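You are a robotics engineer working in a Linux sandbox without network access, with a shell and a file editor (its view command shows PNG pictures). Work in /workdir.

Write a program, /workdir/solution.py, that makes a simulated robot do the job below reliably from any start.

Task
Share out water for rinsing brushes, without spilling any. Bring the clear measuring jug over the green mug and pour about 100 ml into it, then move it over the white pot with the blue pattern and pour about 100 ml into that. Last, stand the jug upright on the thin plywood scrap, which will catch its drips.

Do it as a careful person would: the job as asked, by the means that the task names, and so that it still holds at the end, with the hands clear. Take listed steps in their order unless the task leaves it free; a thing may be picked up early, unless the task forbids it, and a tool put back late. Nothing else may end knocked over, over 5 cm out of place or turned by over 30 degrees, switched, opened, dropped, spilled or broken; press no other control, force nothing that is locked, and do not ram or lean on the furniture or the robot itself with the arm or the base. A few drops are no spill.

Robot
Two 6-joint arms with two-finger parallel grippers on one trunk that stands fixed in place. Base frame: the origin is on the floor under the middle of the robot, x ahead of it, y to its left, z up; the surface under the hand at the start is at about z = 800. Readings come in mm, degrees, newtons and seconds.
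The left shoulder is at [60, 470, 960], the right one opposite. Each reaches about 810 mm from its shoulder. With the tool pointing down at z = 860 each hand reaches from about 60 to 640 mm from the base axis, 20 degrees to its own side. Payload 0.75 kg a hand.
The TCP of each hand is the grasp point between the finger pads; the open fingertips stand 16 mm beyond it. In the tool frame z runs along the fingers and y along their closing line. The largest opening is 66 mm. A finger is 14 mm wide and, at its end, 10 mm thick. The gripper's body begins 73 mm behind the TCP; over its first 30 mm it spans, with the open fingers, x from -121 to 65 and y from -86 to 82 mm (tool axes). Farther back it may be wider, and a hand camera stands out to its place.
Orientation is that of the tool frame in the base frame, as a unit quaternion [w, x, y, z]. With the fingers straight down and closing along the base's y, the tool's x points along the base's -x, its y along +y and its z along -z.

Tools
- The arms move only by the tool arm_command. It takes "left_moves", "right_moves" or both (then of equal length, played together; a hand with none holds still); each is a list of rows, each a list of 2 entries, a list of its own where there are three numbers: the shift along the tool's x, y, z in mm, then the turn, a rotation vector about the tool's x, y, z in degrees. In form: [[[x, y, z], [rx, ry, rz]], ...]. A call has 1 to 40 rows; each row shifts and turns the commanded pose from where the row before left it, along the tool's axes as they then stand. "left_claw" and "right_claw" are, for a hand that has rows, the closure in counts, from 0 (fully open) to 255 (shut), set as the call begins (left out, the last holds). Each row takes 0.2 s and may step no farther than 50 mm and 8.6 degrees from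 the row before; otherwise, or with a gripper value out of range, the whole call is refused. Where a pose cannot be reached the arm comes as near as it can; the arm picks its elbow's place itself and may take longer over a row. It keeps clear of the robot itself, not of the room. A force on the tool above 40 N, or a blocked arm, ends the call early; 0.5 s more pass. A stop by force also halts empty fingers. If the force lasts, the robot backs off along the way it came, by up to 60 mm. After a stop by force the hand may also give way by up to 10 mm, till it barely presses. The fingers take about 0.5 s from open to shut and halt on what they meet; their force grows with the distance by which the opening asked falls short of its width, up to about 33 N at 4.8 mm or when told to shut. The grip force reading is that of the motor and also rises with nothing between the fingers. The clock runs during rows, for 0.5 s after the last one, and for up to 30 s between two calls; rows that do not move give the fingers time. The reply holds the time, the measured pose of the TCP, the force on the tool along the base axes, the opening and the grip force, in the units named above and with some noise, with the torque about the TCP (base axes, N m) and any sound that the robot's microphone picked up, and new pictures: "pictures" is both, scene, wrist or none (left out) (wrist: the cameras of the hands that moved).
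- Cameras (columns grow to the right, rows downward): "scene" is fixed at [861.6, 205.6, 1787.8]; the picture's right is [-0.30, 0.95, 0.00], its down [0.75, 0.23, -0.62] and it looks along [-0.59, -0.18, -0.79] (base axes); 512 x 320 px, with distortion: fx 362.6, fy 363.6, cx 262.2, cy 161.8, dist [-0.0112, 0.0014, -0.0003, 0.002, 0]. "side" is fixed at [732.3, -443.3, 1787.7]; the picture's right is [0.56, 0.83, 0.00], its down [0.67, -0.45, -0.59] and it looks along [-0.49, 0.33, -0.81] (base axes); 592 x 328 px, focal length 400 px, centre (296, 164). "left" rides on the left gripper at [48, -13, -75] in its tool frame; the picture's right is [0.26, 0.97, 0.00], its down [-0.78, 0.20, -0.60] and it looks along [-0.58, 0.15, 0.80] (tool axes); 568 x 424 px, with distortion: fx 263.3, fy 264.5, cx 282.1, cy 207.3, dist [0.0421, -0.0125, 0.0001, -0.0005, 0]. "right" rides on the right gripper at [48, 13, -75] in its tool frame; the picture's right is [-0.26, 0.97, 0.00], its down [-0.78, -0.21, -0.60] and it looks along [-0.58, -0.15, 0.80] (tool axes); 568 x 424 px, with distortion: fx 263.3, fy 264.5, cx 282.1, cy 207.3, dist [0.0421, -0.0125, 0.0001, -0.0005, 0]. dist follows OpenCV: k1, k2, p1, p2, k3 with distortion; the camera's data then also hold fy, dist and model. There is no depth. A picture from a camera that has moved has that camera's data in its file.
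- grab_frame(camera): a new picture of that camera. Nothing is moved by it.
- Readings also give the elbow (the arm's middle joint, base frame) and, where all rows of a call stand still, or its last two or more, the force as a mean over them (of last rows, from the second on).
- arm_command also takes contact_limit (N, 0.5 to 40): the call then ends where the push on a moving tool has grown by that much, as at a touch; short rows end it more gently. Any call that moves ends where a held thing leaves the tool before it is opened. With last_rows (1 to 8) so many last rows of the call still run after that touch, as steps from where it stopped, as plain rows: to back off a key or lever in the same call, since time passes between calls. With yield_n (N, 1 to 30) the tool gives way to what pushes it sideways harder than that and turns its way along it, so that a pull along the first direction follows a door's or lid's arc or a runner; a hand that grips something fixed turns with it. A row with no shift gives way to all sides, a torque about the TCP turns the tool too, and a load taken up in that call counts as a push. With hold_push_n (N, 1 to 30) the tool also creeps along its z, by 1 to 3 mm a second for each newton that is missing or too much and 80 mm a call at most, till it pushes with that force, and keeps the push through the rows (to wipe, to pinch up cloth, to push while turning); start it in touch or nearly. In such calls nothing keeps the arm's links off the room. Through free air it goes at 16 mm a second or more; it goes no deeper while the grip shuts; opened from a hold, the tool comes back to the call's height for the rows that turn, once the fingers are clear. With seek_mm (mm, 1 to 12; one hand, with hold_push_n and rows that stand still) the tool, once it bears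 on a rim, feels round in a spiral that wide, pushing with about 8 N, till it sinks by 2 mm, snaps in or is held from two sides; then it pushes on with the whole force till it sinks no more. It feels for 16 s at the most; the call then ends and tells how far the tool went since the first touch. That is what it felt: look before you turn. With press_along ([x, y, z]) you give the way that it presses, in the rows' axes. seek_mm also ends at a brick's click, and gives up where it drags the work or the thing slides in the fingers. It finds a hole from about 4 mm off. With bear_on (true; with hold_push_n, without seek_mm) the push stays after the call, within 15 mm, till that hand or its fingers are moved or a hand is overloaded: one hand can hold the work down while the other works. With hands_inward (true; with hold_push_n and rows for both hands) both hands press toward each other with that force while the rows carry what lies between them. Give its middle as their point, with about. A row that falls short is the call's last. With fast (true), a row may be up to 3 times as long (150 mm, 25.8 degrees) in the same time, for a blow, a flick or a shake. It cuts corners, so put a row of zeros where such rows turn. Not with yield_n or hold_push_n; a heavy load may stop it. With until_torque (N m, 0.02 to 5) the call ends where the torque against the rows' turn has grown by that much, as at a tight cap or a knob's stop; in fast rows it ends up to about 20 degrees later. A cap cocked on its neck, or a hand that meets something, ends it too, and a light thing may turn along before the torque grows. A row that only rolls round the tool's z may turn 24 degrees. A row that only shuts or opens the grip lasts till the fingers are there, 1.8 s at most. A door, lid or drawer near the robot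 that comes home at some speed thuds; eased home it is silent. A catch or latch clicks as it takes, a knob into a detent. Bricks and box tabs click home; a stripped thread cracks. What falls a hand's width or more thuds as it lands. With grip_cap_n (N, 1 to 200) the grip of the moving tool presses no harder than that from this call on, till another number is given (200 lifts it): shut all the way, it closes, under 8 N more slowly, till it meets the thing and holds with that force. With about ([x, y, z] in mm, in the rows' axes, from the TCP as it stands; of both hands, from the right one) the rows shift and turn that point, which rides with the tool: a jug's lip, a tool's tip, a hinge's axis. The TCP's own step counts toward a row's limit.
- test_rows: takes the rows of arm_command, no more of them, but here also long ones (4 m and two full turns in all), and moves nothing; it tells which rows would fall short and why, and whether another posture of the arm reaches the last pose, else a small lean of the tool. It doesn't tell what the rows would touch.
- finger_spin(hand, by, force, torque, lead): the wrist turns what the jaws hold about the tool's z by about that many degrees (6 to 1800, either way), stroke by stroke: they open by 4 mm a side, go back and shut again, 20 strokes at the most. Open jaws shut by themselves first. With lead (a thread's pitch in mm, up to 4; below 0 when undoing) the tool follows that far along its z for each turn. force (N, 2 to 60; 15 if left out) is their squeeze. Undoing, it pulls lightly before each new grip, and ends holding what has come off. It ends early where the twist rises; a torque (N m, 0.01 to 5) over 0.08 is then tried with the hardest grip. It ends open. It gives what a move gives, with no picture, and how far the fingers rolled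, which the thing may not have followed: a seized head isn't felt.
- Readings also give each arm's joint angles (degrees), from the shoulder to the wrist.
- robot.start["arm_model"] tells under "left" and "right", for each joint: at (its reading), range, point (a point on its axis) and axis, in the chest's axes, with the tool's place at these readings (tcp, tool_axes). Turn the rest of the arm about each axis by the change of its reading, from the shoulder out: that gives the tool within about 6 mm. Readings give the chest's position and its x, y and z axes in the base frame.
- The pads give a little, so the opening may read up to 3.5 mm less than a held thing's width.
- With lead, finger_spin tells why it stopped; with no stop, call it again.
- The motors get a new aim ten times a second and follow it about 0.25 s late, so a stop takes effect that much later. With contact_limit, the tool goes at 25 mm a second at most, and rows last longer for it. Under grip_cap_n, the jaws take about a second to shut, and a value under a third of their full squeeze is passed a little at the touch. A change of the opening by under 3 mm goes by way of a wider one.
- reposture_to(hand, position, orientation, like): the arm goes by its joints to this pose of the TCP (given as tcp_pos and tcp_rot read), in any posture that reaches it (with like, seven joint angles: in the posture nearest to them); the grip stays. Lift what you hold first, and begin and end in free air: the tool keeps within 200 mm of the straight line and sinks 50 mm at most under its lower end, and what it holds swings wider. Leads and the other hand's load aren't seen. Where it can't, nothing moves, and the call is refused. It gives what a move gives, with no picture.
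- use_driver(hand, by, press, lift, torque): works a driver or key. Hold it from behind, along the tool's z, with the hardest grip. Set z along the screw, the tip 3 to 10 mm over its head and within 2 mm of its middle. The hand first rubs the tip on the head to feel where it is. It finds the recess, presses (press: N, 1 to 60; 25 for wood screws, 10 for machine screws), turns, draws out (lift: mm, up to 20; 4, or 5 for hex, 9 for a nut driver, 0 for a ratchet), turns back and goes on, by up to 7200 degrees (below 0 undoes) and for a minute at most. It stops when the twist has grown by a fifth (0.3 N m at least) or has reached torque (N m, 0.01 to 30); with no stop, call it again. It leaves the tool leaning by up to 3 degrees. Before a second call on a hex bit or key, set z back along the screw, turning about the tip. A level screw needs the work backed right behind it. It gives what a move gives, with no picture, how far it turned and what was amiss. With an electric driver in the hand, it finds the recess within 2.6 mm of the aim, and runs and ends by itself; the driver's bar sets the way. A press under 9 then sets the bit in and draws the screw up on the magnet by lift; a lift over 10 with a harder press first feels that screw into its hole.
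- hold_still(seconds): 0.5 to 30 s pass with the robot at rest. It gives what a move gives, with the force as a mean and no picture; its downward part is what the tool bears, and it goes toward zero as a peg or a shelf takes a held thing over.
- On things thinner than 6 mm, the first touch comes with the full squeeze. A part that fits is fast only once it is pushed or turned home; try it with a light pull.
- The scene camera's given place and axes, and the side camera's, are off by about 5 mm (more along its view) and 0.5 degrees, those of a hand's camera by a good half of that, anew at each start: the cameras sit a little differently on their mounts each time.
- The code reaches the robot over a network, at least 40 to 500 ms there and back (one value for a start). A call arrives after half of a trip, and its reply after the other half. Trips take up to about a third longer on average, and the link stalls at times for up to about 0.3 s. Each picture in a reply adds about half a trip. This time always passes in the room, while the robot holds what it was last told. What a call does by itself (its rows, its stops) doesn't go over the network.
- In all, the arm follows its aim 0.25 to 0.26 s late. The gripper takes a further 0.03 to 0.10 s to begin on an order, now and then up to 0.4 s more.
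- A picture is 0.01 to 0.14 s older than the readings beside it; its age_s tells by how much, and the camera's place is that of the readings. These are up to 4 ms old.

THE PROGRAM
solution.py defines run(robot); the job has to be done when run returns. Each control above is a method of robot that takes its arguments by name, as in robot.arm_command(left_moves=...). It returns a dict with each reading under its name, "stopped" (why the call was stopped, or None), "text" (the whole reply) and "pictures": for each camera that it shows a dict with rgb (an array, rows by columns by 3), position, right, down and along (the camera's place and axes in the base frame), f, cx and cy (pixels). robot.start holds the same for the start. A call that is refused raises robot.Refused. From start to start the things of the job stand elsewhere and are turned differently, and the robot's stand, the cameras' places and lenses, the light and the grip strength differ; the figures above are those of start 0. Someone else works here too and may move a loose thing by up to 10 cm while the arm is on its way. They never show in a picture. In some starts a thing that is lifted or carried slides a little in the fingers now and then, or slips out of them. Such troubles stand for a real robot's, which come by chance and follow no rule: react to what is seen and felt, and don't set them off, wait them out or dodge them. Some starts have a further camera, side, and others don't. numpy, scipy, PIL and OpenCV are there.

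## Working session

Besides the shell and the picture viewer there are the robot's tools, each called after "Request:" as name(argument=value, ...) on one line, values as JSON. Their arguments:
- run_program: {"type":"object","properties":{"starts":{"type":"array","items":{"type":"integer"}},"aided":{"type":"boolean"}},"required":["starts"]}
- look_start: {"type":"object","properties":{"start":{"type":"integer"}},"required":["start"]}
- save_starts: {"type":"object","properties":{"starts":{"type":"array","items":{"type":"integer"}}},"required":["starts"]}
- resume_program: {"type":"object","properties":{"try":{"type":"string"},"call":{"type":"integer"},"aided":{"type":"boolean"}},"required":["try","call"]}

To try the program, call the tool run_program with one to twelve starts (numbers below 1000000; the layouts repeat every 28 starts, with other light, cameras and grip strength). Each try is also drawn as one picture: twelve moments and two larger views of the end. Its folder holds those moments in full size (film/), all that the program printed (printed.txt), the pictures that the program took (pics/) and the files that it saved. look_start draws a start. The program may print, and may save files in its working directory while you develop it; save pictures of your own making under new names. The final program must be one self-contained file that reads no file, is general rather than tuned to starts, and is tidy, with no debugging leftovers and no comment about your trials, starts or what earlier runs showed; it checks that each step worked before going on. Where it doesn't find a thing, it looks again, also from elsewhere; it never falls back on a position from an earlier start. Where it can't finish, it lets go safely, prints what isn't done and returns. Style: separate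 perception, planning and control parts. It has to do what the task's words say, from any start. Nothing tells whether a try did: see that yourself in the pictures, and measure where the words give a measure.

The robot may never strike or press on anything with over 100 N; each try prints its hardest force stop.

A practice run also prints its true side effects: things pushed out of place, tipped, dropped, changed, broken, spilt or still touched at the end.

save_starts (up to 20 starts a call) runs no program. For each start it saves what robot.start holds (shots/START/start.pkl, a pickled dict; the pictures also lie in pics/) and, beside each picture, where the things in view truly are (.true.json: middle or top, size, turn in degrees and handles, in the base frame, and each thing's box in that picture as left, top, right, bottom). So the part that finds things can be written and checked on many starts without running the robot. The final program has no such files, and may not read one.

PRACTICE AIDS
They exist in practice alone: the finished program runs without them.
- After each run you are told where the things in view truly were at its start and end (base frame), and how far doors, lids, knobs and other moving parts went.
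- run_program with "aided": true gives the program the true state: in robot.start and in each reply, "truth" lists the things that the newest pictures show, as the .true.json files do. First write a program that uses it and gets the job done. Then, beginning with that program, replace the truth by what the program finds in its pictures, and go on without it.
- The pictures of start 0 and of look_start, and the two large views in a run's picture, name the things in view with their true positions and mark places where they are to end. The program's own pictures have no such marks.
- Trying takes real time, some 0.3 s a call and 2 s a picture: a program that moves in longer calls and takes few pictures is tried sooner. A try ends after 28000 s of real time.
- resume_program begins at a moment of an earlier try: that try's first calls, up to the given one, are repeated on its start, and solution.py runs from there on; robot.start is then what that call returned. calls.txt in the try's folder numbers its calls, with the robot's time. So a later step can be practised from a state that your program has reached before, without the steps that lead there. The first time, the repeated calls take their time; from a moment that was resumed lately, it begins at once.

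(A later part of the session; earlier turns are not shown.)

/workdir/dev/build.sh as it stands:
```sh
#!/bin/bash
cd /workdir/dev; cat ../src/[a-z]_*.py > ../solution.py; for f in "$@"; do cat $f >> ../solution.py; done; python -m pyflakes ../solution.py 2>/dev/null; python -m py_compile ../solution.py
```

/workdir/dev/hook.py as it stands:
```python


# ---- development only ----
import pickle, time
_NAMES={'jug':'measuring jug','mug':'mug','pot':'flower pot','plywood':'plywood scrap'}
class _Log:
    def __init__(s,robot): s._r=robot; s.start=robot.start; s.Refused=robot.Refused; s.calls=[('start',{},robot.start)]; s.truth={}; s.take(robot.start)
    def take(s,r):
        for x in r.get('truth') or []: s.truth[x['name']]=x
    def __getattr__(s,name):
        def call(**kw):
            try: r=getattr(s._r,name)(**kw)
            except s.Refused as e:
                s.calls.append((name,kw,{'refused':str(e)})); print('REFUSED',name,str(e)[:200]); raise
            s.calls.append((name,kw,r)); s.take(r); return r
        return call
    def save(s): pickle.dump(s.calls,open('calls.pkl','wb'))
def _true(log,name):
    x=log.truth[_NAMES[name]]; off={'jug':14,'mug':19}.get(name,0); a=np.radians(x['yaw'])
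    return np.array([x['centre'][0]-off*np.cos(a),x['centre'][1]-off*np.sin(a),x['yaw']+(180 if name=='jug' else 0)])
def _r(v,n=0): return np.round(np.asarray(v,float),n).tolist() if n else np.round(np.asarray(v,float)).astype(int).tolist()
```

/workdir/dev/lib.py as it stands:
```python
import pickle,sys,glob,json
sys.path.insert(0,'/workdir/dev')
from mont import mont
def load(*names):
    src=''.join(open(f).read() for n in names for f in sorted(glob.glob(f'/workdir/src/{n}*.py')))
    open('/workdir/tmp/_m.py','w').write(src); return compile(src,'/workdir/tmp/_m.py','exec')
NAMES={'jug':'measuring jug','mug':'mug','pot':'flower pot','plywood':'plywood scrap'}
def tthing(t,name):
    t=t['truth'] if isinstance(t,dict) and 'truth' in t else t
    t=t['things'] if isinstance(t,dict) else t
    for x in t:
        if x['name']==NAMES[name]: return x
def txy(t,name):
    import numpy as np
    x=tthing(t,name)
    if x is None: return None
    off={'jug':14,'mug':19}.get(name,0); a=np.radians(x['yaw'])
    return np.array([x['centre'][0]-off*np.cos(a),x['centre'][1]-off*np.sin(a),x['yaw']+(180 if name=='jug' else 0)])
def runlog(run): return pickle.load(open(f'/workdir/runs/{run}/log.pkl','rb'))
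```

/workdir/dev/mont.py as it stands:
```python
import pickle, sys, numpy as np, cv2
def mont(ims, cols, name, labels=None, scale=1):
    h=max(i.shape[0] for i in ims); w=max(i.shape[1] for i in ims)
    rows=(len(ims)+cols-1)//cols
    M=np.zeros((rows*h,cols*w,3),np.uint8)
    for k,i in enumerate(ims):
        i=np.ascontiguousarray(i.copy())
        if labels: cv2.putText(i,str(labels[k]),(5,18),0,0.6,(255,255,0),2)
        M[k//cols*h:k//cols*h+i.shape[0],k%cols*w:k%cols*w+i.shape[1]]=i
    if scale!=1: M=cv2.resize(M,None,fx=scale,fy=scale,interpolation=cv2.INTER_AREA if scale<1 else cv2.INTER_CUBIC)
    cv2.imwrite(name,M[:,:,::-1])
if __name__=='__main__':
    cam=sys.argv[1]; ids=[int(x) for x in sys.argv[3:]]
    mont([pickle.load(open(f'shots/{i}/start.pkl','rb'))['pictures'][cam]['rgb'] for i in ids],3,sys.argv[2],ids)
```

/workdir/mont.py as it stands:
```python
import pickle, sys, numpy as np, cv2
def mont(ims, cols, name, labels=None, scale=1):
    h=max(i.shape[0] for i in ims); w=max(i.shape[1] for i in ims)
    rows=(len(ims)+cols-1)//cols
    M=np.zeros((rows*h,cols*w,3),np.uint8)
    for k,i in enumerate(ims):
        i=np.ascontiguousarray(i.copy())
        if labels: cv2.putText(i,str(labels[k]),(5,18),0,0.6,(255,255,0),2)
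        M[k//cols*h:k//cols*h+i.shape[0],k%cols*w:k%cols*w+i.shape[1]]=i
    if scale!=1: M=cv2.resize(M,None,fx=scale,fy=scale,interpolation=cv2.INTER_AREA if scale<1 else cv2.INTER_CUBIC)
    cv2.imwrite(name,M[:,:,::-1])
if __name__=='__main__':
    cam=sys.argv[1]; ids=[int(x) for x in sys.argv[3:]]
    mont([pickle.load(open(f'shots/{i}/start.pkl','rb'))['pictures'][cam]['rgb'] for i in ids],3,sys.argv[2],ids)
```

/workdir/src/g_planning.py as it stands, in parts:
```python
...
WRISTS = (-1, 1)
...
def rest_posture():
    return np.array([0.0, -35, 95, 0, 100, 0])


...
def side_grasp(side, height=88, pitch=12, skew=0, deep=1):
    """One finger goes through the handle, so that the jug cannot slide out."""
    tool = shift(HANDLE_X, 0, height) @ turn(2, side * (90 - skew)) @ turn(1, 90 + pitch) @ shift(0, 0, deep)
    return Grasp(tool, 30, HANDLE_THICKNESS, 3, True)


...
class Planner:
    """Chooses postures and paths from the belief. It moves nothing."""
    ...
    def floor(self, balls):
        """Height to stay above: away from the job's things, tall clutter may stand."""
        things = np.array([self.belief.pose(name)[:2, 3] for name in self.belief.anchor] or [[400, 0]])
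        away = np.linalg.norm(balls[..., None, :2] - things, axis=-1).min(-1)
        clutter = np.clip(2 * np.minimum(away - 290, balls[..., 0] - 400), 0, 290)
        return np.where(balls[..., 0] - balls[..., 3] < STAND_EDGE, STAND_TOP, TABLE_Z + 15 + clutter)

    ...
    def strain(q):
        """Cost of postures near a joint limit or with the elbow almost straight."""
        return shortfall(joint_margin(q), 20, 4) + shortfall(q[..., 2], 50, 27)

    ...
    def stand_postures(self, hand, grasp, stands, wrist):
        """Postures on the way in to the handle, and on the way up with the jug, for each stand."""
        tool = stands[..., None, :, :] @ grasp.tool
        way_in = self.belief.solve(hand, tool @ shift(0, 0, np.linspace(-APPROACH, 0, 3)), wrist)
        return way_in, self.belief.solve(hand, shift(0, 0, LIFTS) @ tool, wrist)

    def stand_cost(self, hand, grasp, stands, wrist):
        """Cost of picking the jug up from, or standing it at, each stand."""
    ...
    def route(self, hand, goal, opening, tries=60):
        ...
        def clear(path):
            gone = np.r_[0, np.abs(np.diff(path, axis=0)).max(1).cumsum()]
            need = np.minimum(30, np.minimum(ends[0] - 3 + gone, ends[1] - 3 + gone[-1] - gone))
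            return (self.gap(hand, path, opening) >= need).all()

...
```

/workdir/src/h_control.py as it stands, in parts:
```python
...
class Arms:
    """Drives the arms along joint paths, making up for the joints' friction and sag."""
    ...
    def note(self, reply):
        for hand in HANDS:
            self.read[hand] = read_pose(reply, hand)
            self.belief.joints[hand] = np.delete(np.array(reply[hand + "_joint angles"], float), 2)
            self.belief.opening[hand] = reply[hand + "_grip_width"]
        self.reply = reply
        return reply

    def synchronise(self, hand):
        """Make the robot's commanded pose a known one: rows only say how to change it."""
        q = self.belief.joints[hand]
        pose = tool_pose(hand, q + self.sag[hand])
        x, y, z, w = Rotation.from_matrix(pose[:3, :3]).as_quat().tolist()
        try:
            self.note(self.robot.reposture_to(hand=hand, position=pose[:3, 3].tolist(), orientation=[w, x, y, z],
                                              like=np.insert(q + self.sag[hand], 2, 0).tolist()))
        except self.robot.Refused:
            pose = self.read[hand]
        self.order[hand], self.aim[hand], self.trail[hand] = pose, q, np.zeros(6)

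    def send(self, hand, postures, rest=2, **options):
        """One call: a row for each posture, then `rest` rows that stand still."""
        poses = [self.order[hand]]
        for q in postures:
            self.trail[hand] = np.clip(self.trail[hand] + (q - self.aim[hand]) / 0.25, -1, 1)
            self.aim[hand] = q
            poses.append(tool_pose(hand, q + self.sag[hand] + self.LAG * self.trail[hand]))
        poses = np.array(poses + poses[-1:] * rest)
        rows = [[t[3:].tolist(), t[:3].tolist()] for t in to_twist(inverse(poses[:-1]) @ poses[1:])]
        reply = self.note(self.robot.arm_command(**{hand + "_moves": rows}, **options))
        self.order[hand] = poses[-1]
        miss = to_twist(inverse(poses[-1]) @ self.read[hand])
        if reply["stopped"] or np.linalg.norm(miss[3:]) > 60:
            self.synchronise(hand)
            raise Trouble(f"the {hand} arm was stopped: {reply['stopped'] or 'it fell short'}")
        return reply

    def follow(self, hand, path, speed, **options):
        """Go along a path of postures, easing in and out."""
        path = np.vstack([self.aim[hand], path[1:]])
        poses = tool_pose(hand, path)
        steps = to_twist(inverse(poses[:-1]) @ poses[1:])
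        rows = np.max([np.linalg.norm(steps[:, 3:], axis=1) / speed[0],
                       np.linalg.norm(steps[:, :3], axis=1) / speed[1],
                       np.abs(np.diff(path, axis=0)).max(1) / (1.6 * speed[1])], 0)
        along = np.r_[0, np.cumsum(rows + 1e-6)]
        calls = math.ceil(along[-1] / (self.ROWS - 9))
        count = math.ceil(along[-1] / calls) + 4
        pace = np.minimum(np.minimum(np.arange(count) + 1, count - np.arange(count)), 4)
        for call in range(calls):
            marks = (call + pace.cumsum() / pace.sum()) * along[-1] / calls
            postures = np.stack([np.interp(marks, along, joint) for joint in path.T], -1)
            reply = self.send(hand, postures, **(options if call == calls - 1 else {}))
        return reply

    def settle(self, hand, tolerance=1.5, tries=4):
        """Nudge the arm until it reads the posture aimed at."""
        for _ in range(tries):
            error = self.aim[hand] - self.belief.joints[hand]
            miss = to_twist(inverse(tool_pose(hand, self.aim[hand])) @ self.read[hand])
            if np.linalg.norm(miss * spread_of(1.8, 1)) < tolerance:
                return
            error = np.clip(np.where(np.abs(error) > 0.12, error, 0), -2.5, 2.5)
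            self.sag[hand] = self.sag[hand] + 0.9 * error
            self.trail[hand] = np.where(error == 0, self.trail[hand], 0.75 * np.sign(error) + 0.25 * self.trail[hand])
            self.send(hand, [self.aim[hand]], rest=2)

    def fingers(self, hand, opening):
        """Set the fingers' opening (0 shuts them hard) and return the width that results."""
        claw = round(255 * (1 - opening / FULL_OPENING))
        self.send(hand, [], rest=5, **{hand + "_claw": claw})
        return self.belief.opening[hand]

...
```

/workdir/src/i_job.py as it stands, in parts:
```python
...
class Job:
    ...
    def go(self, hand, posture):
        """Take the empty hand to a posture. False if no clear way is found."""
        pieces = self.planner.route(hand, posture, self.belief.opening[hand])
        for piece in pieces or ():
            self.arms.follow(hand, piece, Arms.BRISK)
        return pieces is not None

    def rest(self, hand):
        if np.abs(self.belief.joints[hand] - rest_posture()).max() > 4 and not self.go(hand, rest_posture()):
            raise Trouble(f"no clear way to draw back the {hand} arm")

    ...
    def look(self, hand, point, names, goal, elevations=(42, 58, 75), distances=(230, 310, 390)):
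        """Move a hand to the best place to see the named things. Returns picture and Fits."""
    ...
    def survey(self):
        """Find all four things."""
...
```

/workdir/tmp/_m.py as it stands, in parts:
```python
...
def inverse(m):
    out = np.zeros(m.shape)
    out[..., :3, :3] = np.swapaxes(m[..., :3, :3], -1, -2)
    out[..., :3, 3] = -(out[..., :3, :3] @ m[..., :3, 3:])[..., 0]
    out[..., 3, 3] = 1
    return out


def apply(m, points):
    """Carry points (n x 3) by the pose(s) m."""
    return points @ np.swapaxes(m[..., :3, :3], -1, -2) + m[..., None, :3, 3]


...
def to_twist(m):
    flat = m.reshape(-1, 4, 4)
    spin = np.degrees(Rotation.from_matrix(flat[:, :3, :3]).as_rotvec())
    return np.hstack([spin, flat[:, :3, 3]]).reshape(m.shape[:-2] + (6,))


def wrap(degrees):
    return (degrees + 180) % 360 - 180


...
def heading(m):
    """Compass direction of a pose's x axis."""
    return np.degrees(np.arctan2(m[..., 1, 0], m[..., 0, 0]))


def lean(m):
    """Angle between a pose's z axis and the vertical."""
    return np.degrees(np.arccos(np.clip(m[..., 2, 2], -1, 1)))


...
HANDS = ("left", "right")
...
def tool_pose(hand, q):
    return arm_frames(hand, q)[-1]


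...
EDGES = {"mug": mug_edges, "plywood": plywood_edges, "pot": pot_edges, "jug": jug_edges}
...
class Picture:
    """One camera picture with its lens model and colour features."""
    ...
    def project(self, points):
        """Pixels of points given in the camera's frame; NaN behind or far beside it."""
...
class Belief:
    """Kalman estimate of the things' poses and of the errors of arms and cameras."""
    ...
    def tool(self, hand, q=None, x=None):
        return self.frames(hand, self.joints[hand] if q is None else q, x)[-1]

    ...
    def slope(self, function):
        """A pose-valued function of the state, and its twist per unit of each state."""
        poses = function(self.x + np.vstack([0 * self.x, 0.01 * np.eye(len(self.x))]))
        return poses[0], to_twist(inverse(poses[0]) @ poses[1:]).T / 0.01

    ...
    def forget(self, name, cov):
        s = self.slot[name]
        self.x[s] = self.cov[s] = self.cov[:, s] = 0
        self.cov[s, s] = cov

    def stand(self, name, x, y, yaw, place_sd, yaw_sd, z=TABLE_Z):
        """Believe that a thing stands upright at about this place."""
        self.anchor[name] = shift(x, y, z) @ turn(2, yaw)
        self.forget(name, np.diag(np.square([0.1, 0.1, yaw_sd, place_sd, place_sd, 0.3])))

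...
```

```bash
cd /workdir; python - <<'E'
import re
p='src/h_control.py'; s=open(p).read()
old=s[s.index('    def synchronise'):s.index('    def send')]
new='''    def swing(self, hand, q):
        """Go by the joints to a posture nearby. The robot's commanded pose is known afterwards."""
        like = q + self.sag[hand]
        pose = tool_pose(hand, like)
        x, y, z, w = Rotation.from_matrix(pose[:3, :3]).as_quat().tolist()
        self.note(self.robot.reposture_to(hand=hand, position=pose[:3, 3].tolist(), orientation=[w, x, y, z],
                                          like=np.insert(like, 2, 0).tolist()))
        self.order[hand], self.aim[hand], self.trail[hand] = pose, q, np.zeros(6)

    def synchronise(self, hand):
        """Take up from where the arm is: rows only say how to change the commanded pose."""
        try:
            self.swing(hand, self.belief.joints[hand])
        except self.robot.Refused:
            self.order[hand], self.aim[hand] = self.read[hand], self.belief.joints[hand]

'''
s=s.replace(old,new)
s=s.replace('''        miss = to_twist(inverse(poses[-1]) @ self.read[hand])
        if reply["stopped"] or np.linalg.norm(miss[3:]) > 60:
''','''        if reply["stopped"] or np.abs(self.belief.joints[hand] - self.aim[hand]).max() > 25:
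''')
s=s.replace('''    def settle(self''','''    def travel(self, hand, path):
        """Move the empty hand. Near the straight wrist, poses do not fix the joints: swing there."""
        straight = np.convolve(np.abs(path[:, 4]) < 9, np.ones(3), "same")[:len(path)] > 0
        cuts = [0, *(np.flatnonzero(np.diff(straight)) + 1), len(path)]
        for first, end in zip(cuts, cuts[1:]):
            if straight[first]:
                for q in path[first:end][::-6][::-1]:
                    self.swing(hand, q)
            else:
                self.follow(hand, path[max(first - 1, 0):end], self.BRISK)

    def settle(self''')
s=s.replace('''        path = np.vstack([self.aim[hand], path[1:]])
''','''        path = np.vstack([self.aim[hand], path[min(1, len(path) - 1):]])
''')
open(p,'w').write(s)
p='src/i_job.py'; s=open(p).read()
s=s.replace("self.arms.follow(hand, piece, Arms.BRISK)","self.arms.travel(hand, piece)")
open(p,'w').write(s)
p='src/g_planning.py'; s=open(p).read()
s=s.replace("need = np.minimum(30, np.minimum(ends[0] - 3 + gone, ends[1] - 3 + gone[-1] - gone))","need = np.minimum(25, np.minimum(ends[0] + gone / 2, ends[1] + (gone[-1] - gone) / 2) - 3)")
open(p,'w').write(s)
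E
cat > dev/x2.py <<'E'
def _run(log):
    j=Job(log); b=j.belief; A=j.arms; P=j.planner; j.survey()
    top=lambda:b.pose('jug')[:3,3]+[0,0,90]
    for k in range(3):
        if 'jug' in b.unturned: j.look('right',top(),['jug'],lambda x:inverse(b.tool('right',None,x))@b.pose('jug',x),(75,85),(230,300))
    def jugerr():
        t=_true(log,'jug'); m=_true(log,'mug'); return _r([*(b.pose('jug')[:2,3]-t[:2]),wrap(heading(b.pose('jug'))-t[2])],1)
    last=[None]
    def inhand(tag,H,grasp):
        log.grab_frame(camera='scene'); t=log.truth['measuring jug']; off=np.r_[_OFF,0]
        K=inverse(b.tool(H)@inverse(grasp.tool)); c=apply(K,np.array([t['centre']])+off)[0]; h=apply(K,np.array(t['handles'])+off)[0]; v=c-h
        now=np.r_[c,h]
        if last[0] is None or np.abs(now-last[0]).max()>2.1 or tag in('in','shut','end'):
            print(f"  {tag} t{A.reply['t']} z{t['centre'][2]-872:.0f} c{_r(c-[-14,0,72.5])} h{_r(h-[-94.5,0,80])} droop {-math.degrees(math.atan2(v[2],v[0]))-5.3:.0f} yaw {math.degrees(math.atan2(v[1],v[0])):.0f} tilt {t['tilt']}/{lean(inverse(K)):.0f} w{b.opening[H]:.1f} f{A.reply[H+'_grip_force']:.0f}")
            last[0]=now
    for height,pitch,deep in VARIANTS:
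        opts=[(P.stand_cost(H,g,b.pose('jug')[None],w)[0]+(H=='left'),H,s,w,g) for H in HANDS for s in(-1,1) for w in WRISTS for g in [side_grasp(s,height=height,pitch=pitch,deep=deep)]]
        c,H,s,w,g=min(opts,key=lambda o:o[0]); print('grasp',height,pitch,deep,H,s,w,round(c,1))
        if not np.isfinite(c): continue
        j.rest(OTHER[H])
        for k in range(4):
            q=P.stand_postures(H,g,b.pose('jug'),w)[0][-1]; goal=lambda x:inverse(b.tool(H,q,x))@b.pose('jug',x)@g.tool
            S=b.slope(goal)[1]; sd=np.sqrt(np.diag(S@b.cov@S.T))
            if np.linalg.norm(sd[3:])<2.5 and k: break
            pic,seen=j.look(H,top(),['jug'],goal)
        global _OFF; _OFF=np.mean([b.pose(n)[:2,3]-_true(log,n)[:2] for n in('mug','pot','plywood')],0)
        A.fingers(H,g.opening); _,way_up=P.stand_postures(H,g,b.pose('jug'),w)
        low=side_grasp(s,height=min(height,92),pitch=pitch,deep=deep); way_in=P.stand_postures(H,low,b.pose('jug'),w)[0]
        if not j.go(H,way_in[0]): print('no route'); continue
        A.follow(H,way_in,A.SLOW); A.settle(H,2.5,2)
        if height>92: A.follow(H,np.array([way_in[-1],way_up[0]]),A.SLOW); A.settle(H,2,2)
        inhand('in',H,g)
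        A.fingers(H,0); inhand('shut',H,g); stand=b.pose('jug'); b.anchor['jug']=g.hanging; b.forget('jug',np.eye(6)); b.holder=H; sag=A.sag[H].copy()
        up=way_up[np.isfinite(P.strain(way_up))&(np.abs(way_up[:,4])>10)][:7]
        for k in range(1,len(up)): A.follow(H,up[k-1:k+1],A.SLOW); inhand(f'up{k}',H,g)
        A.settle(H,3,1)
        for k in range(5):
            A.follow(H,up[::-1][:4],A.SLOW); inhand(f'd{k}',H,g); A.follow(H,up[-4:],A.SLOW); inhand(f'u{k}',H,g)
        inhand('end',H,g)
        A.follow(H,up[::-1][:-1],A.SLOW); A.sag[H]=(A.sag[H]+sag)/2; A.follow(H,up[:2][::-1],A.SLOW); A.sag[H]=sag; A.send(H,[A.aim[H]])
        A.fingers(H,g.opening); A.follow(H,way_in[::-1],A.SLOW); b.holder=None; b.stand('jug',*stand[:2,3],heading(stand),8,8)
VARIANTS=[(102,12,1)]
E
dev/build.sh hook.py x2.py
```

```text
(no output)
```

Request:
run_program(starts=[17,12], aided=true)

```text
start 17: the program crashed; ended at 0 s after 0 calls; force stops 0; side effects: none; picture: runs/012_start17/film.png
truly, at the start (base frame, mm): measuring jug middle [342.0, -110.0, 872.0], turned 161.0 degrees; mug middle [447.0, 44.0, 847.0], turned 167.0 degrees; flower pot middle [440.0, -403.0, 863.0], turned 9.0 degrees; plywood scrap middle [364.0, 222.0, 803.0], turned -174.0 degrees
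truly, at the end (base frame, mm): measuring jug middle [342.0, -110.0, 872.0], turned 161.0 degrees; mug middle [447.0, 44.0, 847.0], turned 167.0 degrees; flower pot middle [440.0, -403.0, 863.0], turned 9.0 degrees; plywood scrap middle [364.0, 222.0, 803.0], turned -174.0 degrees
Traceback (most recent call last):
KeyError: 'run'

start 12: the program crashed; ended at 0 s after 0 calls; force stops 0; side effects: none; picture: runs/012_start12/film.png
truly, at the start (base frame, mm): measuring jug middle [520.0, -97.0, 872.0], turned -98.0 degrees; mug middle [496.0, 90.0, 847.0], turned -109.0 degrees; flower pot middle [469.0, -431.0, 863.0], turned 94.0 degrees; plywood scrap middle [350.0, 146.0, 803.0], turned 85.0 degrees
truly, at the end (base frame, mm): measuring jug middle [520.0, -97.0, 872.0], turned -98.0 degrees; mug middle [496.0, 90.0, 847.0], turned -109.0 degrees; flower pot middle [469.0, -431.0, 863.0], turned 94.0 degrees; plywood scrap middle [350.0, 146.0, 803.0], turned 85.0 degrees
Traceback (most recent call last):
KeyError: 'run'
```

```bash
cd /workdir; head -5 dev/x1.py; tail -3 dev/hook.py; cat >> dev/hook.py <<'E'
def run(robot):
    log=_Log(robot)
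    try: _run(log)
    finally: log.save()
E
dev/build.sh hook.py x2.py; grep -n "^def run" solution.py
```

```text
def run(robot):
    log=_Log(robot)
    try: _run(log)
    finally: log.save()
def _run(log):
    x=log.truth[_NAMES[name]]; off={'jug':14,'mug':19}.get(name,0); a=np.radians(x['yaw'])
    return np.array([x['centre'][0]-off*np.cos(a),x['centre'][1]-off*np.sin(a),x['yaw']+(180 if name=='jug' else 0)])
def _r(v,n=0): return np.round(np.asarray(v,float),n).tolist() if n else np.round(np.asarray(v,float)).astype(int).tolist()
1336:def run(robot):
```

Request:
run_program(starts=[17,12], aided=true)

```text
start 17: the program ran to its end; ended at 145 s after 68 calls; force stops 0; side effects: none; picture: runs/013_start17/film.png
truly, at the start (base frame, mm): measuring jug middle [342.0, -110.0, 872.0], turned 161.0 degrees; mug middle [447.0, 44.0, 847.0], turned 167.0 degrees; flower pot middle [440.0, -403.0, 863.0], turned 9.0 degrees; plywood scrap middle [364.0, 222.0, 803.0], turned -174.0 degrees
truly, at the end (base frame, mm): measuring jug middle [343.0, -108.0, 872.0], turned 162.0 degrees; mug middle [447.0, 44.0, 847.0], turned 167.0 degrees; flower pot middle [440.0, -403.0, 863.0], turned 9.0 degrees; plywood scrap middle [364.0, 222.0, 803.0], turned -174.0 degrees; spray bottle trigger middle [556.0, 752.0, 1025.0], turned to -0.0 degrees (shut 0.0, open 20.0)
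truly, parts that move: spray bottle trigger turns from 0 (shut) to 20 (open) degrees: -0 at the start, -0 to -0 on the way, -0 at the end
grasp 102 12 1 right 1 -1 0.0
  in t78.4 z0 c[-3, 1, 3] h[-3, 0, 3] droop 0 yaw 1 tilt 0/1 w30.0 f0
  shut t80.3 z0 c[-1, 0, 3] h[-1, 0, 4] droop 1 yaw -0 tilt 0/1 w10.1 f33
  up1 t82.8 z7 c[-3, 2, 0] h[-2, 0, 4] droop 3 yaw 1 tilt 5/2 w9.6 f33
  d3 t121.4 z56 c[-3, 4, -4] h[-3, 0, 2] droop 4 yaw 3 tilt 4/1 w9.5 f33
  u4 t132.0 z111 c[-3, 2, -9] h[-3, -2, -3] droop 4 yaw 3 tilt 4/0 w9.5 f33
  end t132.0 z111 c[-3, 2, -9] h[-3, -2, -3] droop 4 yaw 3 tilt 4/0 w9.5 f33

start 12: the program ran to its end; ended at 159 s after 70 calls; force stops 0; side effects: spilled 2 ml, and the words allow no drop; something was spilt; picture: runs/013_start12/film.png
truly, at the start (base frame, mm): measuring jug middle [520.0, -97.0, 872.0], turned -98.0 degrees; mug middle [496.0, 90.0, 847.0], turned -109.0 degrees; flower pot middle [469.0, -431.0, 863.0], turned 94.0 degrees; plywood scrap middle [350.0, 146.0, 803.0], turned 85.0 degrees
truly, at the end (base frame, mm): measuring jug middle [519.0, -95.0, 872.0], turned -101.0 degrees; mug middle [496.0, 90.0, 847.0], turned -109.0 degrees; flower pot middle [469.0, -431.0, 863.0], turned 94.0 degrees; plywood scrap middle [350.0, 146.0, 803.0], turned 85.0 degrees; measuring tape hook middle [770.0, -9.0, 817.0], slid to 50.0 (shut 0.0, open 50.0); measuring tape middle [795.0, 49.0, 817.0], slid to 50.0 (shut 0.0, open 50.0)
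truly, parts that move: measuring tape hook slides from 0 (shut) to 50 (open) mm: 50 at the start, 50 to 50 on the way, 50 at the end; measuring tape slides from 0 (shut) to 50 (open) mm: 50 at the start, 50 to 50 on the way, 50 at the end
grasp 102 12 1 right -1 -1 0.0
  in t89.3 z0 c[-1, 0, -3] h[0, 1, -1] droop 1 yaw -0 tilt 0/0 w29.8 f0
  shut t91.3 z1 c[2, 1, -2] h[1, 1, -2] droop 0 yaw 0 tilt 0/1 w9.6 f33
  up1 t94.0 z5 c[-1, 0, -4] h[0, 1, -1] droop 2 yaw -1 tilt 4/2 w9.3 f32
  up3 t99.4 z37 c[-1, 2, -8] h[0, -3, -5] droop 2 yaw 4 tilt 6/3 w9.8 f33
  up4 t102.0 z57 c[-1, -3, -10] h[0, -1, -5] droop 3 yaw -1 tilt 9/2 w9.9 f33
  d3 t134.4 z58 c[-1, -5, -10] h[0, -2, -6] droop 3 yaw -2 tilt 10/0 w9.8 f33
  end t145.4 z109 c[-1, -6, -11] h[0, -4, -6] droop 4 yaw -2 tilt 12/0 w9.4 f33
```

```bash
cd /workdir/dev; cat > s9.py <<'E'
from lib import *
exec(load('a','b','c','d_'))
C=pickle.load(open(f'/workdir/runs/{sys.argv[1]}/calls.pkl','rb')); ims=[]; last=None
for i,(n,kw,r) in enumerate(C):
    if 'right_tcp_pos' in r: last=r
    if n=='grab_frame' and i>12:
        j=tthing(r,'jug'); print(i,last['t'],last['right_tcp_pos'],last['right_grip_width'],last['right_contact_force'],j['centre'],j['handles'],j['yaw'],j['tilt'])
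        p=Picture('scene',r['pictures']['scene']); c=p.project(apply(inverse(p.stated_pose),np.array([[*j['centre'][:2],880]])))[0].astype(int)
        ims.append(cv2.resize(p.rgb[c[1]-55:c[1]+55,c[0]-55:c[0]+55,::-1],None,fx=2.7,fy=2.7,interpolation=cv2.INTER_CUBIC))
ims=ims[:16]; ims+=[0*ims[0]]*(-len(ims)%4)
cv2.imwrite('/workdir/tmp/a.png',np.vstack([np.hstack(ims[k:k+4]) for k in range(0,len(ims),4)]))
E
python s9.py 013_start12
```

```text
29 89.3 [506.0, -151.6, 910.3] 29.8 [5.2, 5.5, 1.5] [520.0, -97.0, 872.0] [[509.0, -176.0, 880.0]] -98.0 0
31 91.3 [506.1, -152.2, 910.3] 9.6 [2.7, 1.7, -0.7] [520.0, -95.0, 873.0] [[509.0, -175.0, 880.0]] -98.0 0
33 94.0 [504.9, -153.4, 920.6] 9.3 [8.9, 11.5, -14.6] [518.0, -99.0, 877.0] [[507.0, -178.0, 890.0]] -98.0 4
35 96.7 [504.3, -153.6, 937.8] 9.4 [4.2, 6.7, -15.4] [517.0, -99.0, 892.0] [[506.0, -178.0, 907.0]] -97.0 5
37 99.4 [505.1, -154.4, 958.4] 9.8 [-1.5, 0.0, -15.0] [516.0, -100.0, 909.0] [[511.0, -179.0, 923.0]] -94.0 6
39 102.0 [505.1, -155.4, 979.8] 9.9 [-0.7, -0.7, -14.3] [521.0, -101.0, 929.0] [[509.0, -180.0, 944.0]] -99.0 9
41 104.7 [504.4, -156.0, 999.9] 9.9 [-1.6, 0.2, -15.6] [520.0, -101.0, 949.0] [[508.0, -180.0, 963.0]] -99.0 9
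43 107.4 [505.8, -156.0, 1020.2] 9.9 [-1.3, 0.1, -15.5] [522.0, -101.0, 968.0] [[510.0, -179.0, 983.0]] -100.0 9
46 112.3 [506.2, -153.9, 978.7] 9.9 [1.1, 3.2, 2.2] [524.0, -98.0, 931.0] [[511.0, -177.0, 943.0]] -100.0 7
48 116.0 [506.2, -154.9, 1029.6] 9.9 [1.3, -1.1, -15.2] [524.0, -98.0, 981.0] [[511.0, -177.0, 992.0]] -100.0 7
50 119.7 [507.2, -153.8, 976.9] 9.9 [2.4, 1.3, 1.7] [526.0, -99.0, 929.0] [[512.0, -177.0, 941.0]] -100.0 7
52 123.4 [505.8, -154.6, 1029.8] 9.8 [-1.2, -0.7, -15.2] [524.0, -98.0, 980.0] [[511.0, -177.0, 993.0]] -101.0 10
54 127.0 [507.0, -154.1, 977.2] 9.8 [3.4, 2.0, 2.9] [526.0, -99.0, 930.0] [[512.0, -177.0, 942.0]] -101.0 9
56 130.7 [505.6, -154.8, 1029.0] 9.8 [-0.5, -0.5, -14.8] [524.0, -98.0, 980.0] [[510.0, -177.0, 992.0]] -101.0 10
58 134.4 [506.7, -153.2, 976.7] 9.8 [2.9, 3.7, 2.5] [526.0, -98.0, 930.0] [[512.0, -176.0, 941.0]] -101.0 10
60 138.1 [505.4, -155.5, 1029.8] 9.8 [-0.4, -0.6, -15.1] [524.0, -99.0, 981.0] [[510.0, -178.0, 993.0]] -101.0 10
62 141.8 [506.6, -153.5, 977.1] 9.8 [3.1, 2.8, 2.0] [526.0, -98.0, 930.0] [[512.0, -176.0, 941.0]] -101.0 9
64 145.4 [505.5, -154.6, 1030.6] 9.4 [-1.8, -0.2, -14.6] [526.0, -98.0, 981.0] [[513.0, -177.0, 994.0]] -101.0 12
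65 145.4 [505.5, -154.6, 1030.6] 9.4 [-1.8, -0.2, -14.6] [526.0, -98.0, 981.0] [[513.0, -177.0, 994.0]] -101.0 12
```

View /workdir/tmp/a.png

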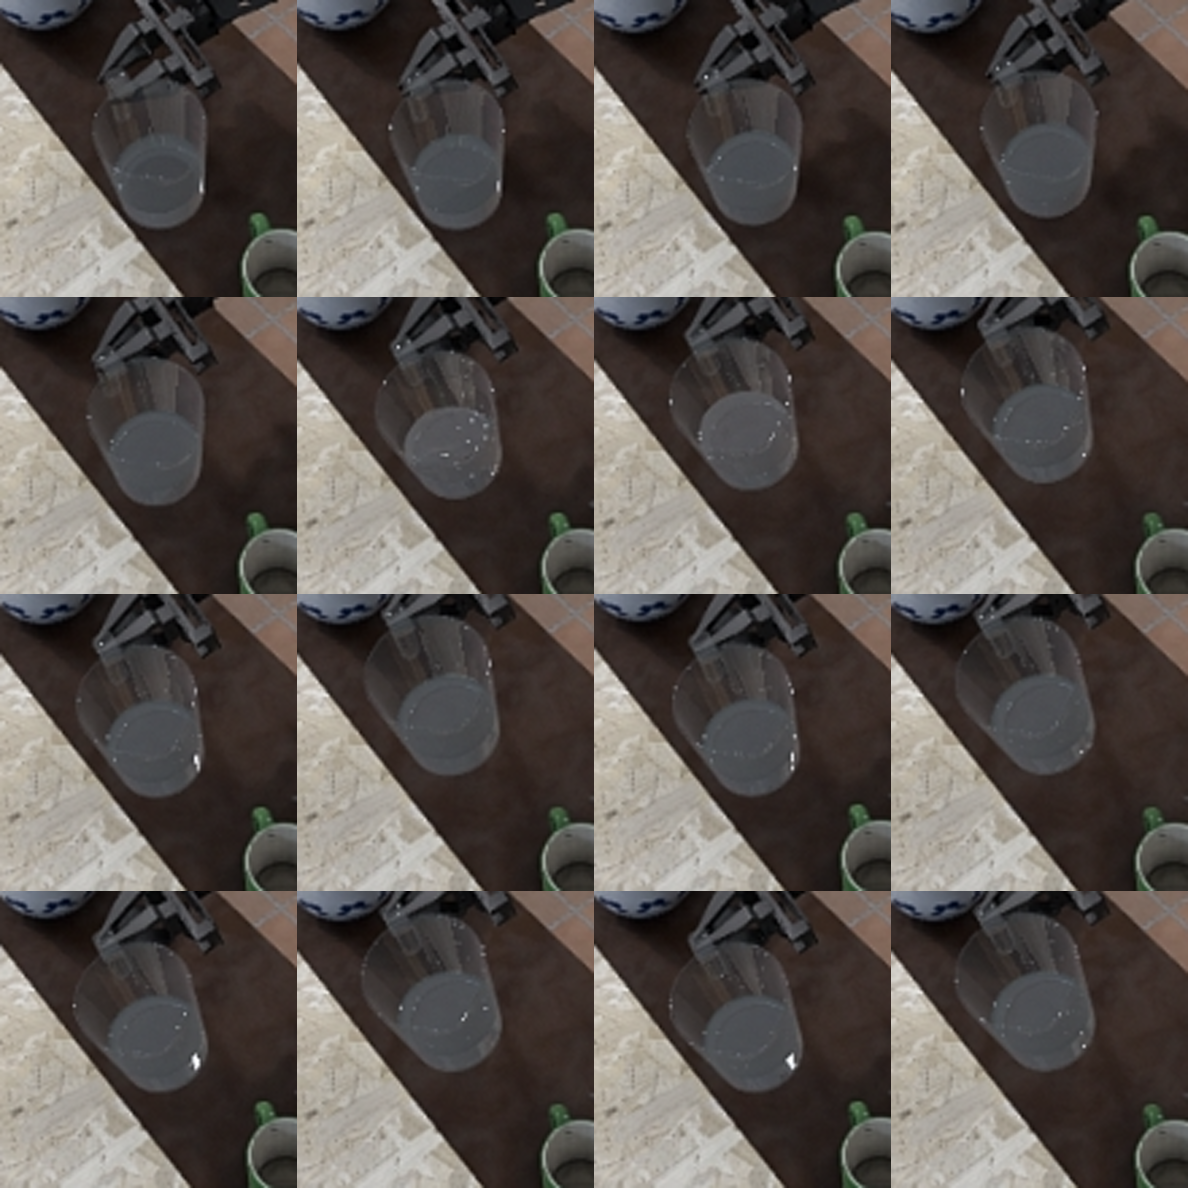

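```bash
cd /workdir; sed -i 's/^VARIANTS=.*/VARIANTS=[(70,12,1)]/; s/for k in range(5):/for k in range(12):/' dev/x2.py; dev/build.sh hook.py x2.py
```

```text
(no output)
```

Request:
run_program(starts=[17,12,45,40], aided=true)

```text
start 17: the program ran to its end; ended at 12 s after 8 calls; force stops 0; side effects: none; picture: runs/014_start17/film.png
truly, at the start (base frame, mm): measuring jug middle [342.0, -110.0, 872.0], turned 161.0 degrees; mug middle [447.0, 44.0, 847.0], turned 167.0 degrees; flower pot middle [440.0, -403.0, 863.0], turned 9.0 degrees; plywood scrap middle [364.0, 222.0, 803.0], turned -174.0 degrees
truly, at the end (base frame, mm): measuring jug middle [342.0, -110.0, 872.0], turned 161.0 degrees; mug middle [447.0, 44.0, 847.0], turned 167.0 degrees; flower pot middle [440.0, -403.0, 863.0], turned 9.0 degrees; plywood scrap middle [364.0, 222.0, 803.0], turned -174.0 degrees
grasp 70 12 1 left -1 -1 inf

start 12: the program ran to its end; ended at 54 s after 12 calls; force stops 0; side effects: none; picture: runs/014_start12/film.png
truly, at the start (base frame, mm): measuring jug middle [520.0, -97.0, 872.0], turned -98.0 degrees; mug middle [496.0, 90.0, 847.0], turned -109.0 degrees; flower pot middle [469.0, -431.0, 863.0], turned 94.0 degrees; plywood scrap middle [350.0, 146.0, 803.0], turned 85.0 degrees
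truly, at the end (base frame, mm): measuring jug middle [520.0, -97.0, 872.0], turned -98.0 degrees; mug middle [496.0, 90.0, 847.0], turned -109.0 degrees; flower pot middle [469.0, -431.0, 863.0], turned 94.0 degrees; plywood scrap middle [350.0, 146.0, 803.0], turned 85.0 degrees; measuring tape hook middle [770.0, -9.0, 817.0], slid to 50.0 (shut 0.0, open 50.0); measuring tape middle [795.0, 49.0, 817.0], slid to 50.0 (shut 0.0, open 50.0)
truly, parts that move: measuring tape hook slides from 0 (shut) to 50 (open) mm: 50 at the start, 50 to 50 on the way, 50 at the end; measuring tape slides from 0 (shut) to 50 (open) mm: 50 at the start, 50 to 50 on the way, 50 at the end
grasp 70 12 1 left -1 -1 inf

start 45: the program ran to its end; ended at 50 s after 10 calls; force stops 0; side effects: none; picture: runs/014_start45/film.png
truly, at the start (base frame, mm): measuring jug middle [342.0, -110.0, 872.0], turned 161.0 degrees; mug middle [447.0, 44.0, 847.0], turned 167.0 degrees; flower pot middle [440.0, -403.0, 863.0], turned 9.0 degrees; plywood scrap middle [364.0, 222.0, 803.0], turned -174.0 degrees
truly, at the end (base frame, mm): measuring jug middle [342.0, -110.0, 872.0], turned 161.0 degrees; mug middle [447.0, 44.0, 847.0], turned 167.0 degrees; flower pot middle [440.0, -403.0, 863.0], turned 9.0 degrees; plywood scrap middle [364.0, 222.0, 803.0], turned -174.0 degrees
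grasp 70 12 1 left -1 -1 inf

start 40: the program ran to its end; ended at 64 s after 13 calls; force stops 0; side effects: none; picture: runs/014_start40/film.png
truly, at the start (base frame, mm): measuring jug middle [520.0, -97.0, 872.0], turned -98.0 degrees; mug middle [496.0, 90.0, 847.0], turned -109.0 degrees; flower pot middle [469.0, -431.0, 863.0], turned 94.0 degrees; plywood scrap middle [350.0, 146.0, 803.0], turned 85.0 degrees
truly, at the end (base frame, mm): measuring jug middle [520.0, -97.0, 872.0], turned -98.0 degrees; mug middle [496.0, 90.0, 847.0], turned -109.0 degrees; flower pot middle [469.0, -431.0, 863.0], turned 94.0 degrees; plywood scrap middle [350.0, 146.0, 803.0], turned 85.0 degrees; measuring tape hook middle [770.0, -9.0, 817.0], slid to 50.0 (shut 0.0, open 50.0); measuring tape middle [795.0, 49.0, 817.0], slid to 50.0 (shut 0.0, open 50.0)
truly, parts that move: measuring tape hook slides from 0 (shut) to 50 (open) mm: 50 at the start, 50 to 50 on the way, 50 at the end; measuring tape slides from 0 (shut) to 50 (open) mm: 50 at the start, 50 to 50 on the way, 50 at the end
grasp 70 12 1 left -1 -1 inf
```

```bash
cd /workdir; sed -i 's/TABLE_Z + 15 + clutter/TABLE_Z + 6 + clutter/' src/g_planning.py; sed -i 's/^VARIANTS=.*/VARIANTS=[(74,12,1)]/' dev/x2.py; dev/build.sh hook.py x2.py; cd dev; cat > t5.py <<'E'
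from lib import *
exec(load('a','b','c','d_','e_','f_','g_'))
for s in (12,17):
    t=json.load(open(f'/workdir/shots/{s}/pics/000_scene.true.json')); b=Belief(); P=Planner(b)
    for h in HANDS: b.joints[h]=rest_posture(); b.opening[h]=66
    for n in EDGES: b.stand(n,*txy(t,n),1,1)
    for height in (66,70,74,78,82):
        print(s,height,[round(P.stand_cost('right',side_grasp(sd,height=height),b.pose('jug')[None],w)[0],1) for sd in(-1,1) for w in WRISTS])
E
python t5.py
```

```text
12 66 [np.float64(0.9), np.float64(0.9), np.float64(inf), np.float64(inf)]
12 70 [np.float64(0.7), np.float64(0.7), np.float64(inf), np.float64(inf)]
12 74 [np.float64(0.4), np.float64(0.4), np.float64(inf), np.float64(inf)]
12 78 [np.float64(0.3), np.float64(0.3), np.float64(inf), np.float64(inf)]
12 82 [np.float64(0.1), np.float64(0.1), np.float64(inf), np.float64(inf)]
17 66 [np.float64(inf), np.float64(inf), np.float64(0.9), np.float64(inf)]
17 70 [np.float64(inf), np.float64(inf), np.float64(0.7), np.float64(inf)]
17 74 [np.float64(inf), np.float64(inf), np.float64(0.4), np.float64(inf)]
17 78 [np.float64(inf), np.float64(inf), np.float64(0.3), np.float64(inf)]
17 82 [np.float64(inf), np.float64(inf), np.float64(0.1), np.float64(inf)]
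```

Request:
run_program(starts=[17,12,45,40], aided=true)

```text
start 17: the program ran to its end; ended at 66 s after 18 calls; force stops 0; side effects: none; picture: runs/015_start17/film.png
truly, at the start (base frame, mm): measuring jug middle [342.0, -110.0, 872.0], turned 161.0 degrees; mug middle [447.0, 44.0, 847.0], turned 167.0 degrees; flower pot middle [440.0, -403.0, 863.0], turned 9.0 degrees; plywood scrap middle [364.0, 222.0, 803.0], turned -174.0 degrees
truly, at the end (base frame, mm): measuring jug middle [342.0, -110.0, 872.0], turned 161.0 degrees; mug middle [447.0, 44.0, 847.0], turned 167.0 degrees; flower pot middle [440.0, -403.0, 863.0], turned 9.0 degrees; plywood scrap middle [364.0, 222.0, 803.0], turned -174.0 degrees; measuring tape hook middle [720.0, -9.0, 817.0], slid to 50.0 (shut 0.0, open 50.0); measuring tape middle [745.0, 49.0, 817.0], slid to 50.0 (shut 0.0, open 50.0)
truly, parts that move: measuring tape hook slides from 0 (shut) to 50 (open) mm: 50 at the start, 50 to 50 on the way, 50 at the end; measuring tape slides from 0 (shut) to 50 (open) mm: 50 at the start, 50 to 50 on the way, 50 at the end
grasp 74 12 1 right 1 -1 0.4
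no route

start 12: the program ran to its end; ended at 224 s after 96 calls; force stops 0; side effects: none; picture: runs/015_start12/film.png
truly, at the start (base frame, mm): measuring jug middle [520.0, -97.0, 872.0], turned -98.0 degrees; mug middle [496.0, 90.0, 847.0], turned -109.0 degrees; flower pot middle [469.0, -431.0, 863.0], turned 94.0 degrees; plywood scrap middle [350.0, 146.0, 803.0], turned 85.0 degrees
truly, at the end (base frame, mm): measuring jug middle [515.0, -94.0, 872.0], turned -94.0 degrees; mug middle [496.0, 90.0, 847.0], turned -109.0 degrees; flower pot middle [469.0, -431.0, 863.0], turned 94.0 degrees; plywood scrap middle [350.0, 146.0, 803.0], turned 85.0 degrees; measuring tape hook middle [770.0, -9.0, 817.0], slid to 50.0 (shut 0.0, open 50.0); measuring tape middle [795.0, 49.0, 817.0], slid to 50.0 (shut 0.0, open 50.0); measuring tape middle [813.0, 96.0, 817.0], slid to 50.0 (shut 0.0, open 50.0)
truly, parts that move: measuring tape hook slides from 0 (shut) to 50 (open) mm: 50 at the start, 50 to 50 on the way, 50 at the end; measuring tape slides from 0 (shut) to 50 (open) mm: 50 at the start, 50 to 50 on the way, 50 at the end
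grasp 74 12 1 right -1 -1 0.4
  in t103.0 z0 c[-1, 2, -3] h[-1, 1, -2] droop 1 yaw 0 tilt 0/0 w30.1 f0
  shut t105.0 z1 c[-1, 2, -4] h[-1, 1, -3] droop 1 yaw 1 tilt 0/1 w9.4 f32
  up1 t107.7 z5 c[0, 2, -6] h[0, 2, -3] droop 2 yaw 0 tilt 4/2 w9.4 f33
  d0 t126.0 z60 c[-1, 2, -8] h[-1, 2, -4] droop 3 yaw 1 tilt 2/1 w9.5 f33
  d10 t199.6 z56 c[-2, 6, -11] h[0, 4, -6] droop 3 yaw 2 tilt 3/1 w9.5 f32
  end t210.6 z107 c[-2, 7, -11] h[-1, 3, -6] droop 3 yaw 3 tilt 3/0 w9.5 f32

start 45: the program ran to its end; ended at 199 s after 92 calls; force stops 0; side effects: none; picture: runs/015_start45/film.png
truly, at the start (base frame, mm): measuring jug middle [342.0, -110.0, 872.0], turned 161.0 degrees; mug middle [447.0, 44.0, 847.0], turned 167.0 degrees; flower pot middle [440.0, -403.0, 863.0], turned 9.0 degrees; plywood scrap middle [364.0, 222.0, 803.0], turned -174.0 degrees
truly, at the end (base frame, mm): measuring jug middle [338.0, -109.0, 872.0], turned 162.0 degrees; mug middle [447.0, 44.0, 847.0], turned 167.0 degrees; flower pot middle [440.0, -403.0, 863.0], turned 9.0 degrees; plywood scrap middle [364.0, 222.0, 803.0], turned -174.0 degrees; spray bottle trigger middle [557.0, 751.0, 1025.0], turned to -0.0 degrees (shut 0.0, open 20.0)
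truly, parts that move: measuring tape hook slides from 0 (shut) to 50 (open) mm: 50 at the start, 50 to 50 on the way, 50 at the end; measuring tape slides from 0 (shut) to 50 (open) mm: 50 at the start, 50 to 50 on the way, 50 at the end; spray bottle trigger turns from 0 (shut) to 20 (open) degrees: -0 at the start, -0 to -0 on the way, -0 at the end
grasp 74 12 1 right 1 -1 0.4
  in t82.5 z0 c[-3, -1, -3] h[-3, -2, -3] droop 0 yaw 1 tilt 0/0 w30.0 f0
  shut t84.4 z1 c[-1, -3, -4] h[-2, -3, -4] droop 1 yaw 0 tilt 0/1 w9.7 f25
  up1 t86.9 z5 c[-2, -2, -8] h[-1, -3, -4] droop 3 yaw 1 tilt 5/2 w9.9 f25
  u9 t171.2 z106 c[-2, 1, -10] h[-1, -3, -3] droop 5 yaw 3 tilt 5/0 w9.7 f25
  end t185.3 z105 c[-2, 0, -10] h[-1, -3, -3] droop 5 yaw 2 tilt 5/0 w9.7 f25

start 40: the program ran to its end; ended at 226 s after 94 calls; force stops 0; side effects: none; picture: runs/015_start40/film.png
truly, at the start (base frame, mm): measuring jug middle [520.0, -97.0, 872.0], turned -98.0 degrees; mug middle [496.0, 90.0, 847.0], turned -109.0 degrees; flower pot middle [469.0, -431.0, 863.0], turned 94.0 degrees; plywood scrap middle [350.0, 146.0, 803.0], turned 85.0 degrees
truly, at the end (base frame, mm): measuring jug middle [519.0, -96.0, 872.0], turned -94.0 degrees; mug middle [496.0, 90.0, 847.0], turned -109.0 degrees; flower pot middle [469.0, -431.0, 863.0], turned 94.0 degrees; plywood scrap middle [350.0, 146.0, 803.0], turned 85.0 degrees; measuring tape hook middle [770.0, -9.0, 817.0], slid to 50.0 (shut 0.0, open 50.0); measuring tape middle [795.0, 49.0, 817.0], slid to 50.0 (shut 0.0, open 50.0); measuring tape middle [813.0, 96.0, 817.0], slid to 50.0 (shut 0.0, open 50.0)
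truly, parts that move: measuring tape hook slides from 0 (shut) to 50 (open) mm: 50 at the start, 50 to 50 on the way, 50 at the end; measuring tape slides from 0 (shut) to 50 (open) mm: 50 at the start, 50 to 50 on the way, 50 at the end
grasp 74 12 1 right -1 -1 0.4
  in t98.6 z0 c[-1, 0, -4] h[-1, -1, -3] droop 1 yaw 0 tilt 0/0 w29.9 f0
  shut t100.8 z1 c[-2, 0, -5] h[-1, 0, -4] droop 1 yaw 0 tilt 0/1 w9.5 f26
  up2 t106.5 z23 c[-2, 0, -8] h[-1, -1, -5] droop 3 yaw 0 tilt 5/1 w9.7 f27
  d0 t123.0 z52 c[-2, 4, -15] h[-2, -1, -9] droop 4 yaw 4 tilt 4/0 w9.6 f27
  u10 t203.6 z96 c[-3, 4, -20] h[-1, -1, -14] droop 4 yaw 3 tilt 5/0 w9.7 f27
  end t211.3 z96 c[-2, 4, -20] h[-2, -1, -14] droop 4 yaw 4 tilt 5/0 w9.8 f27
```

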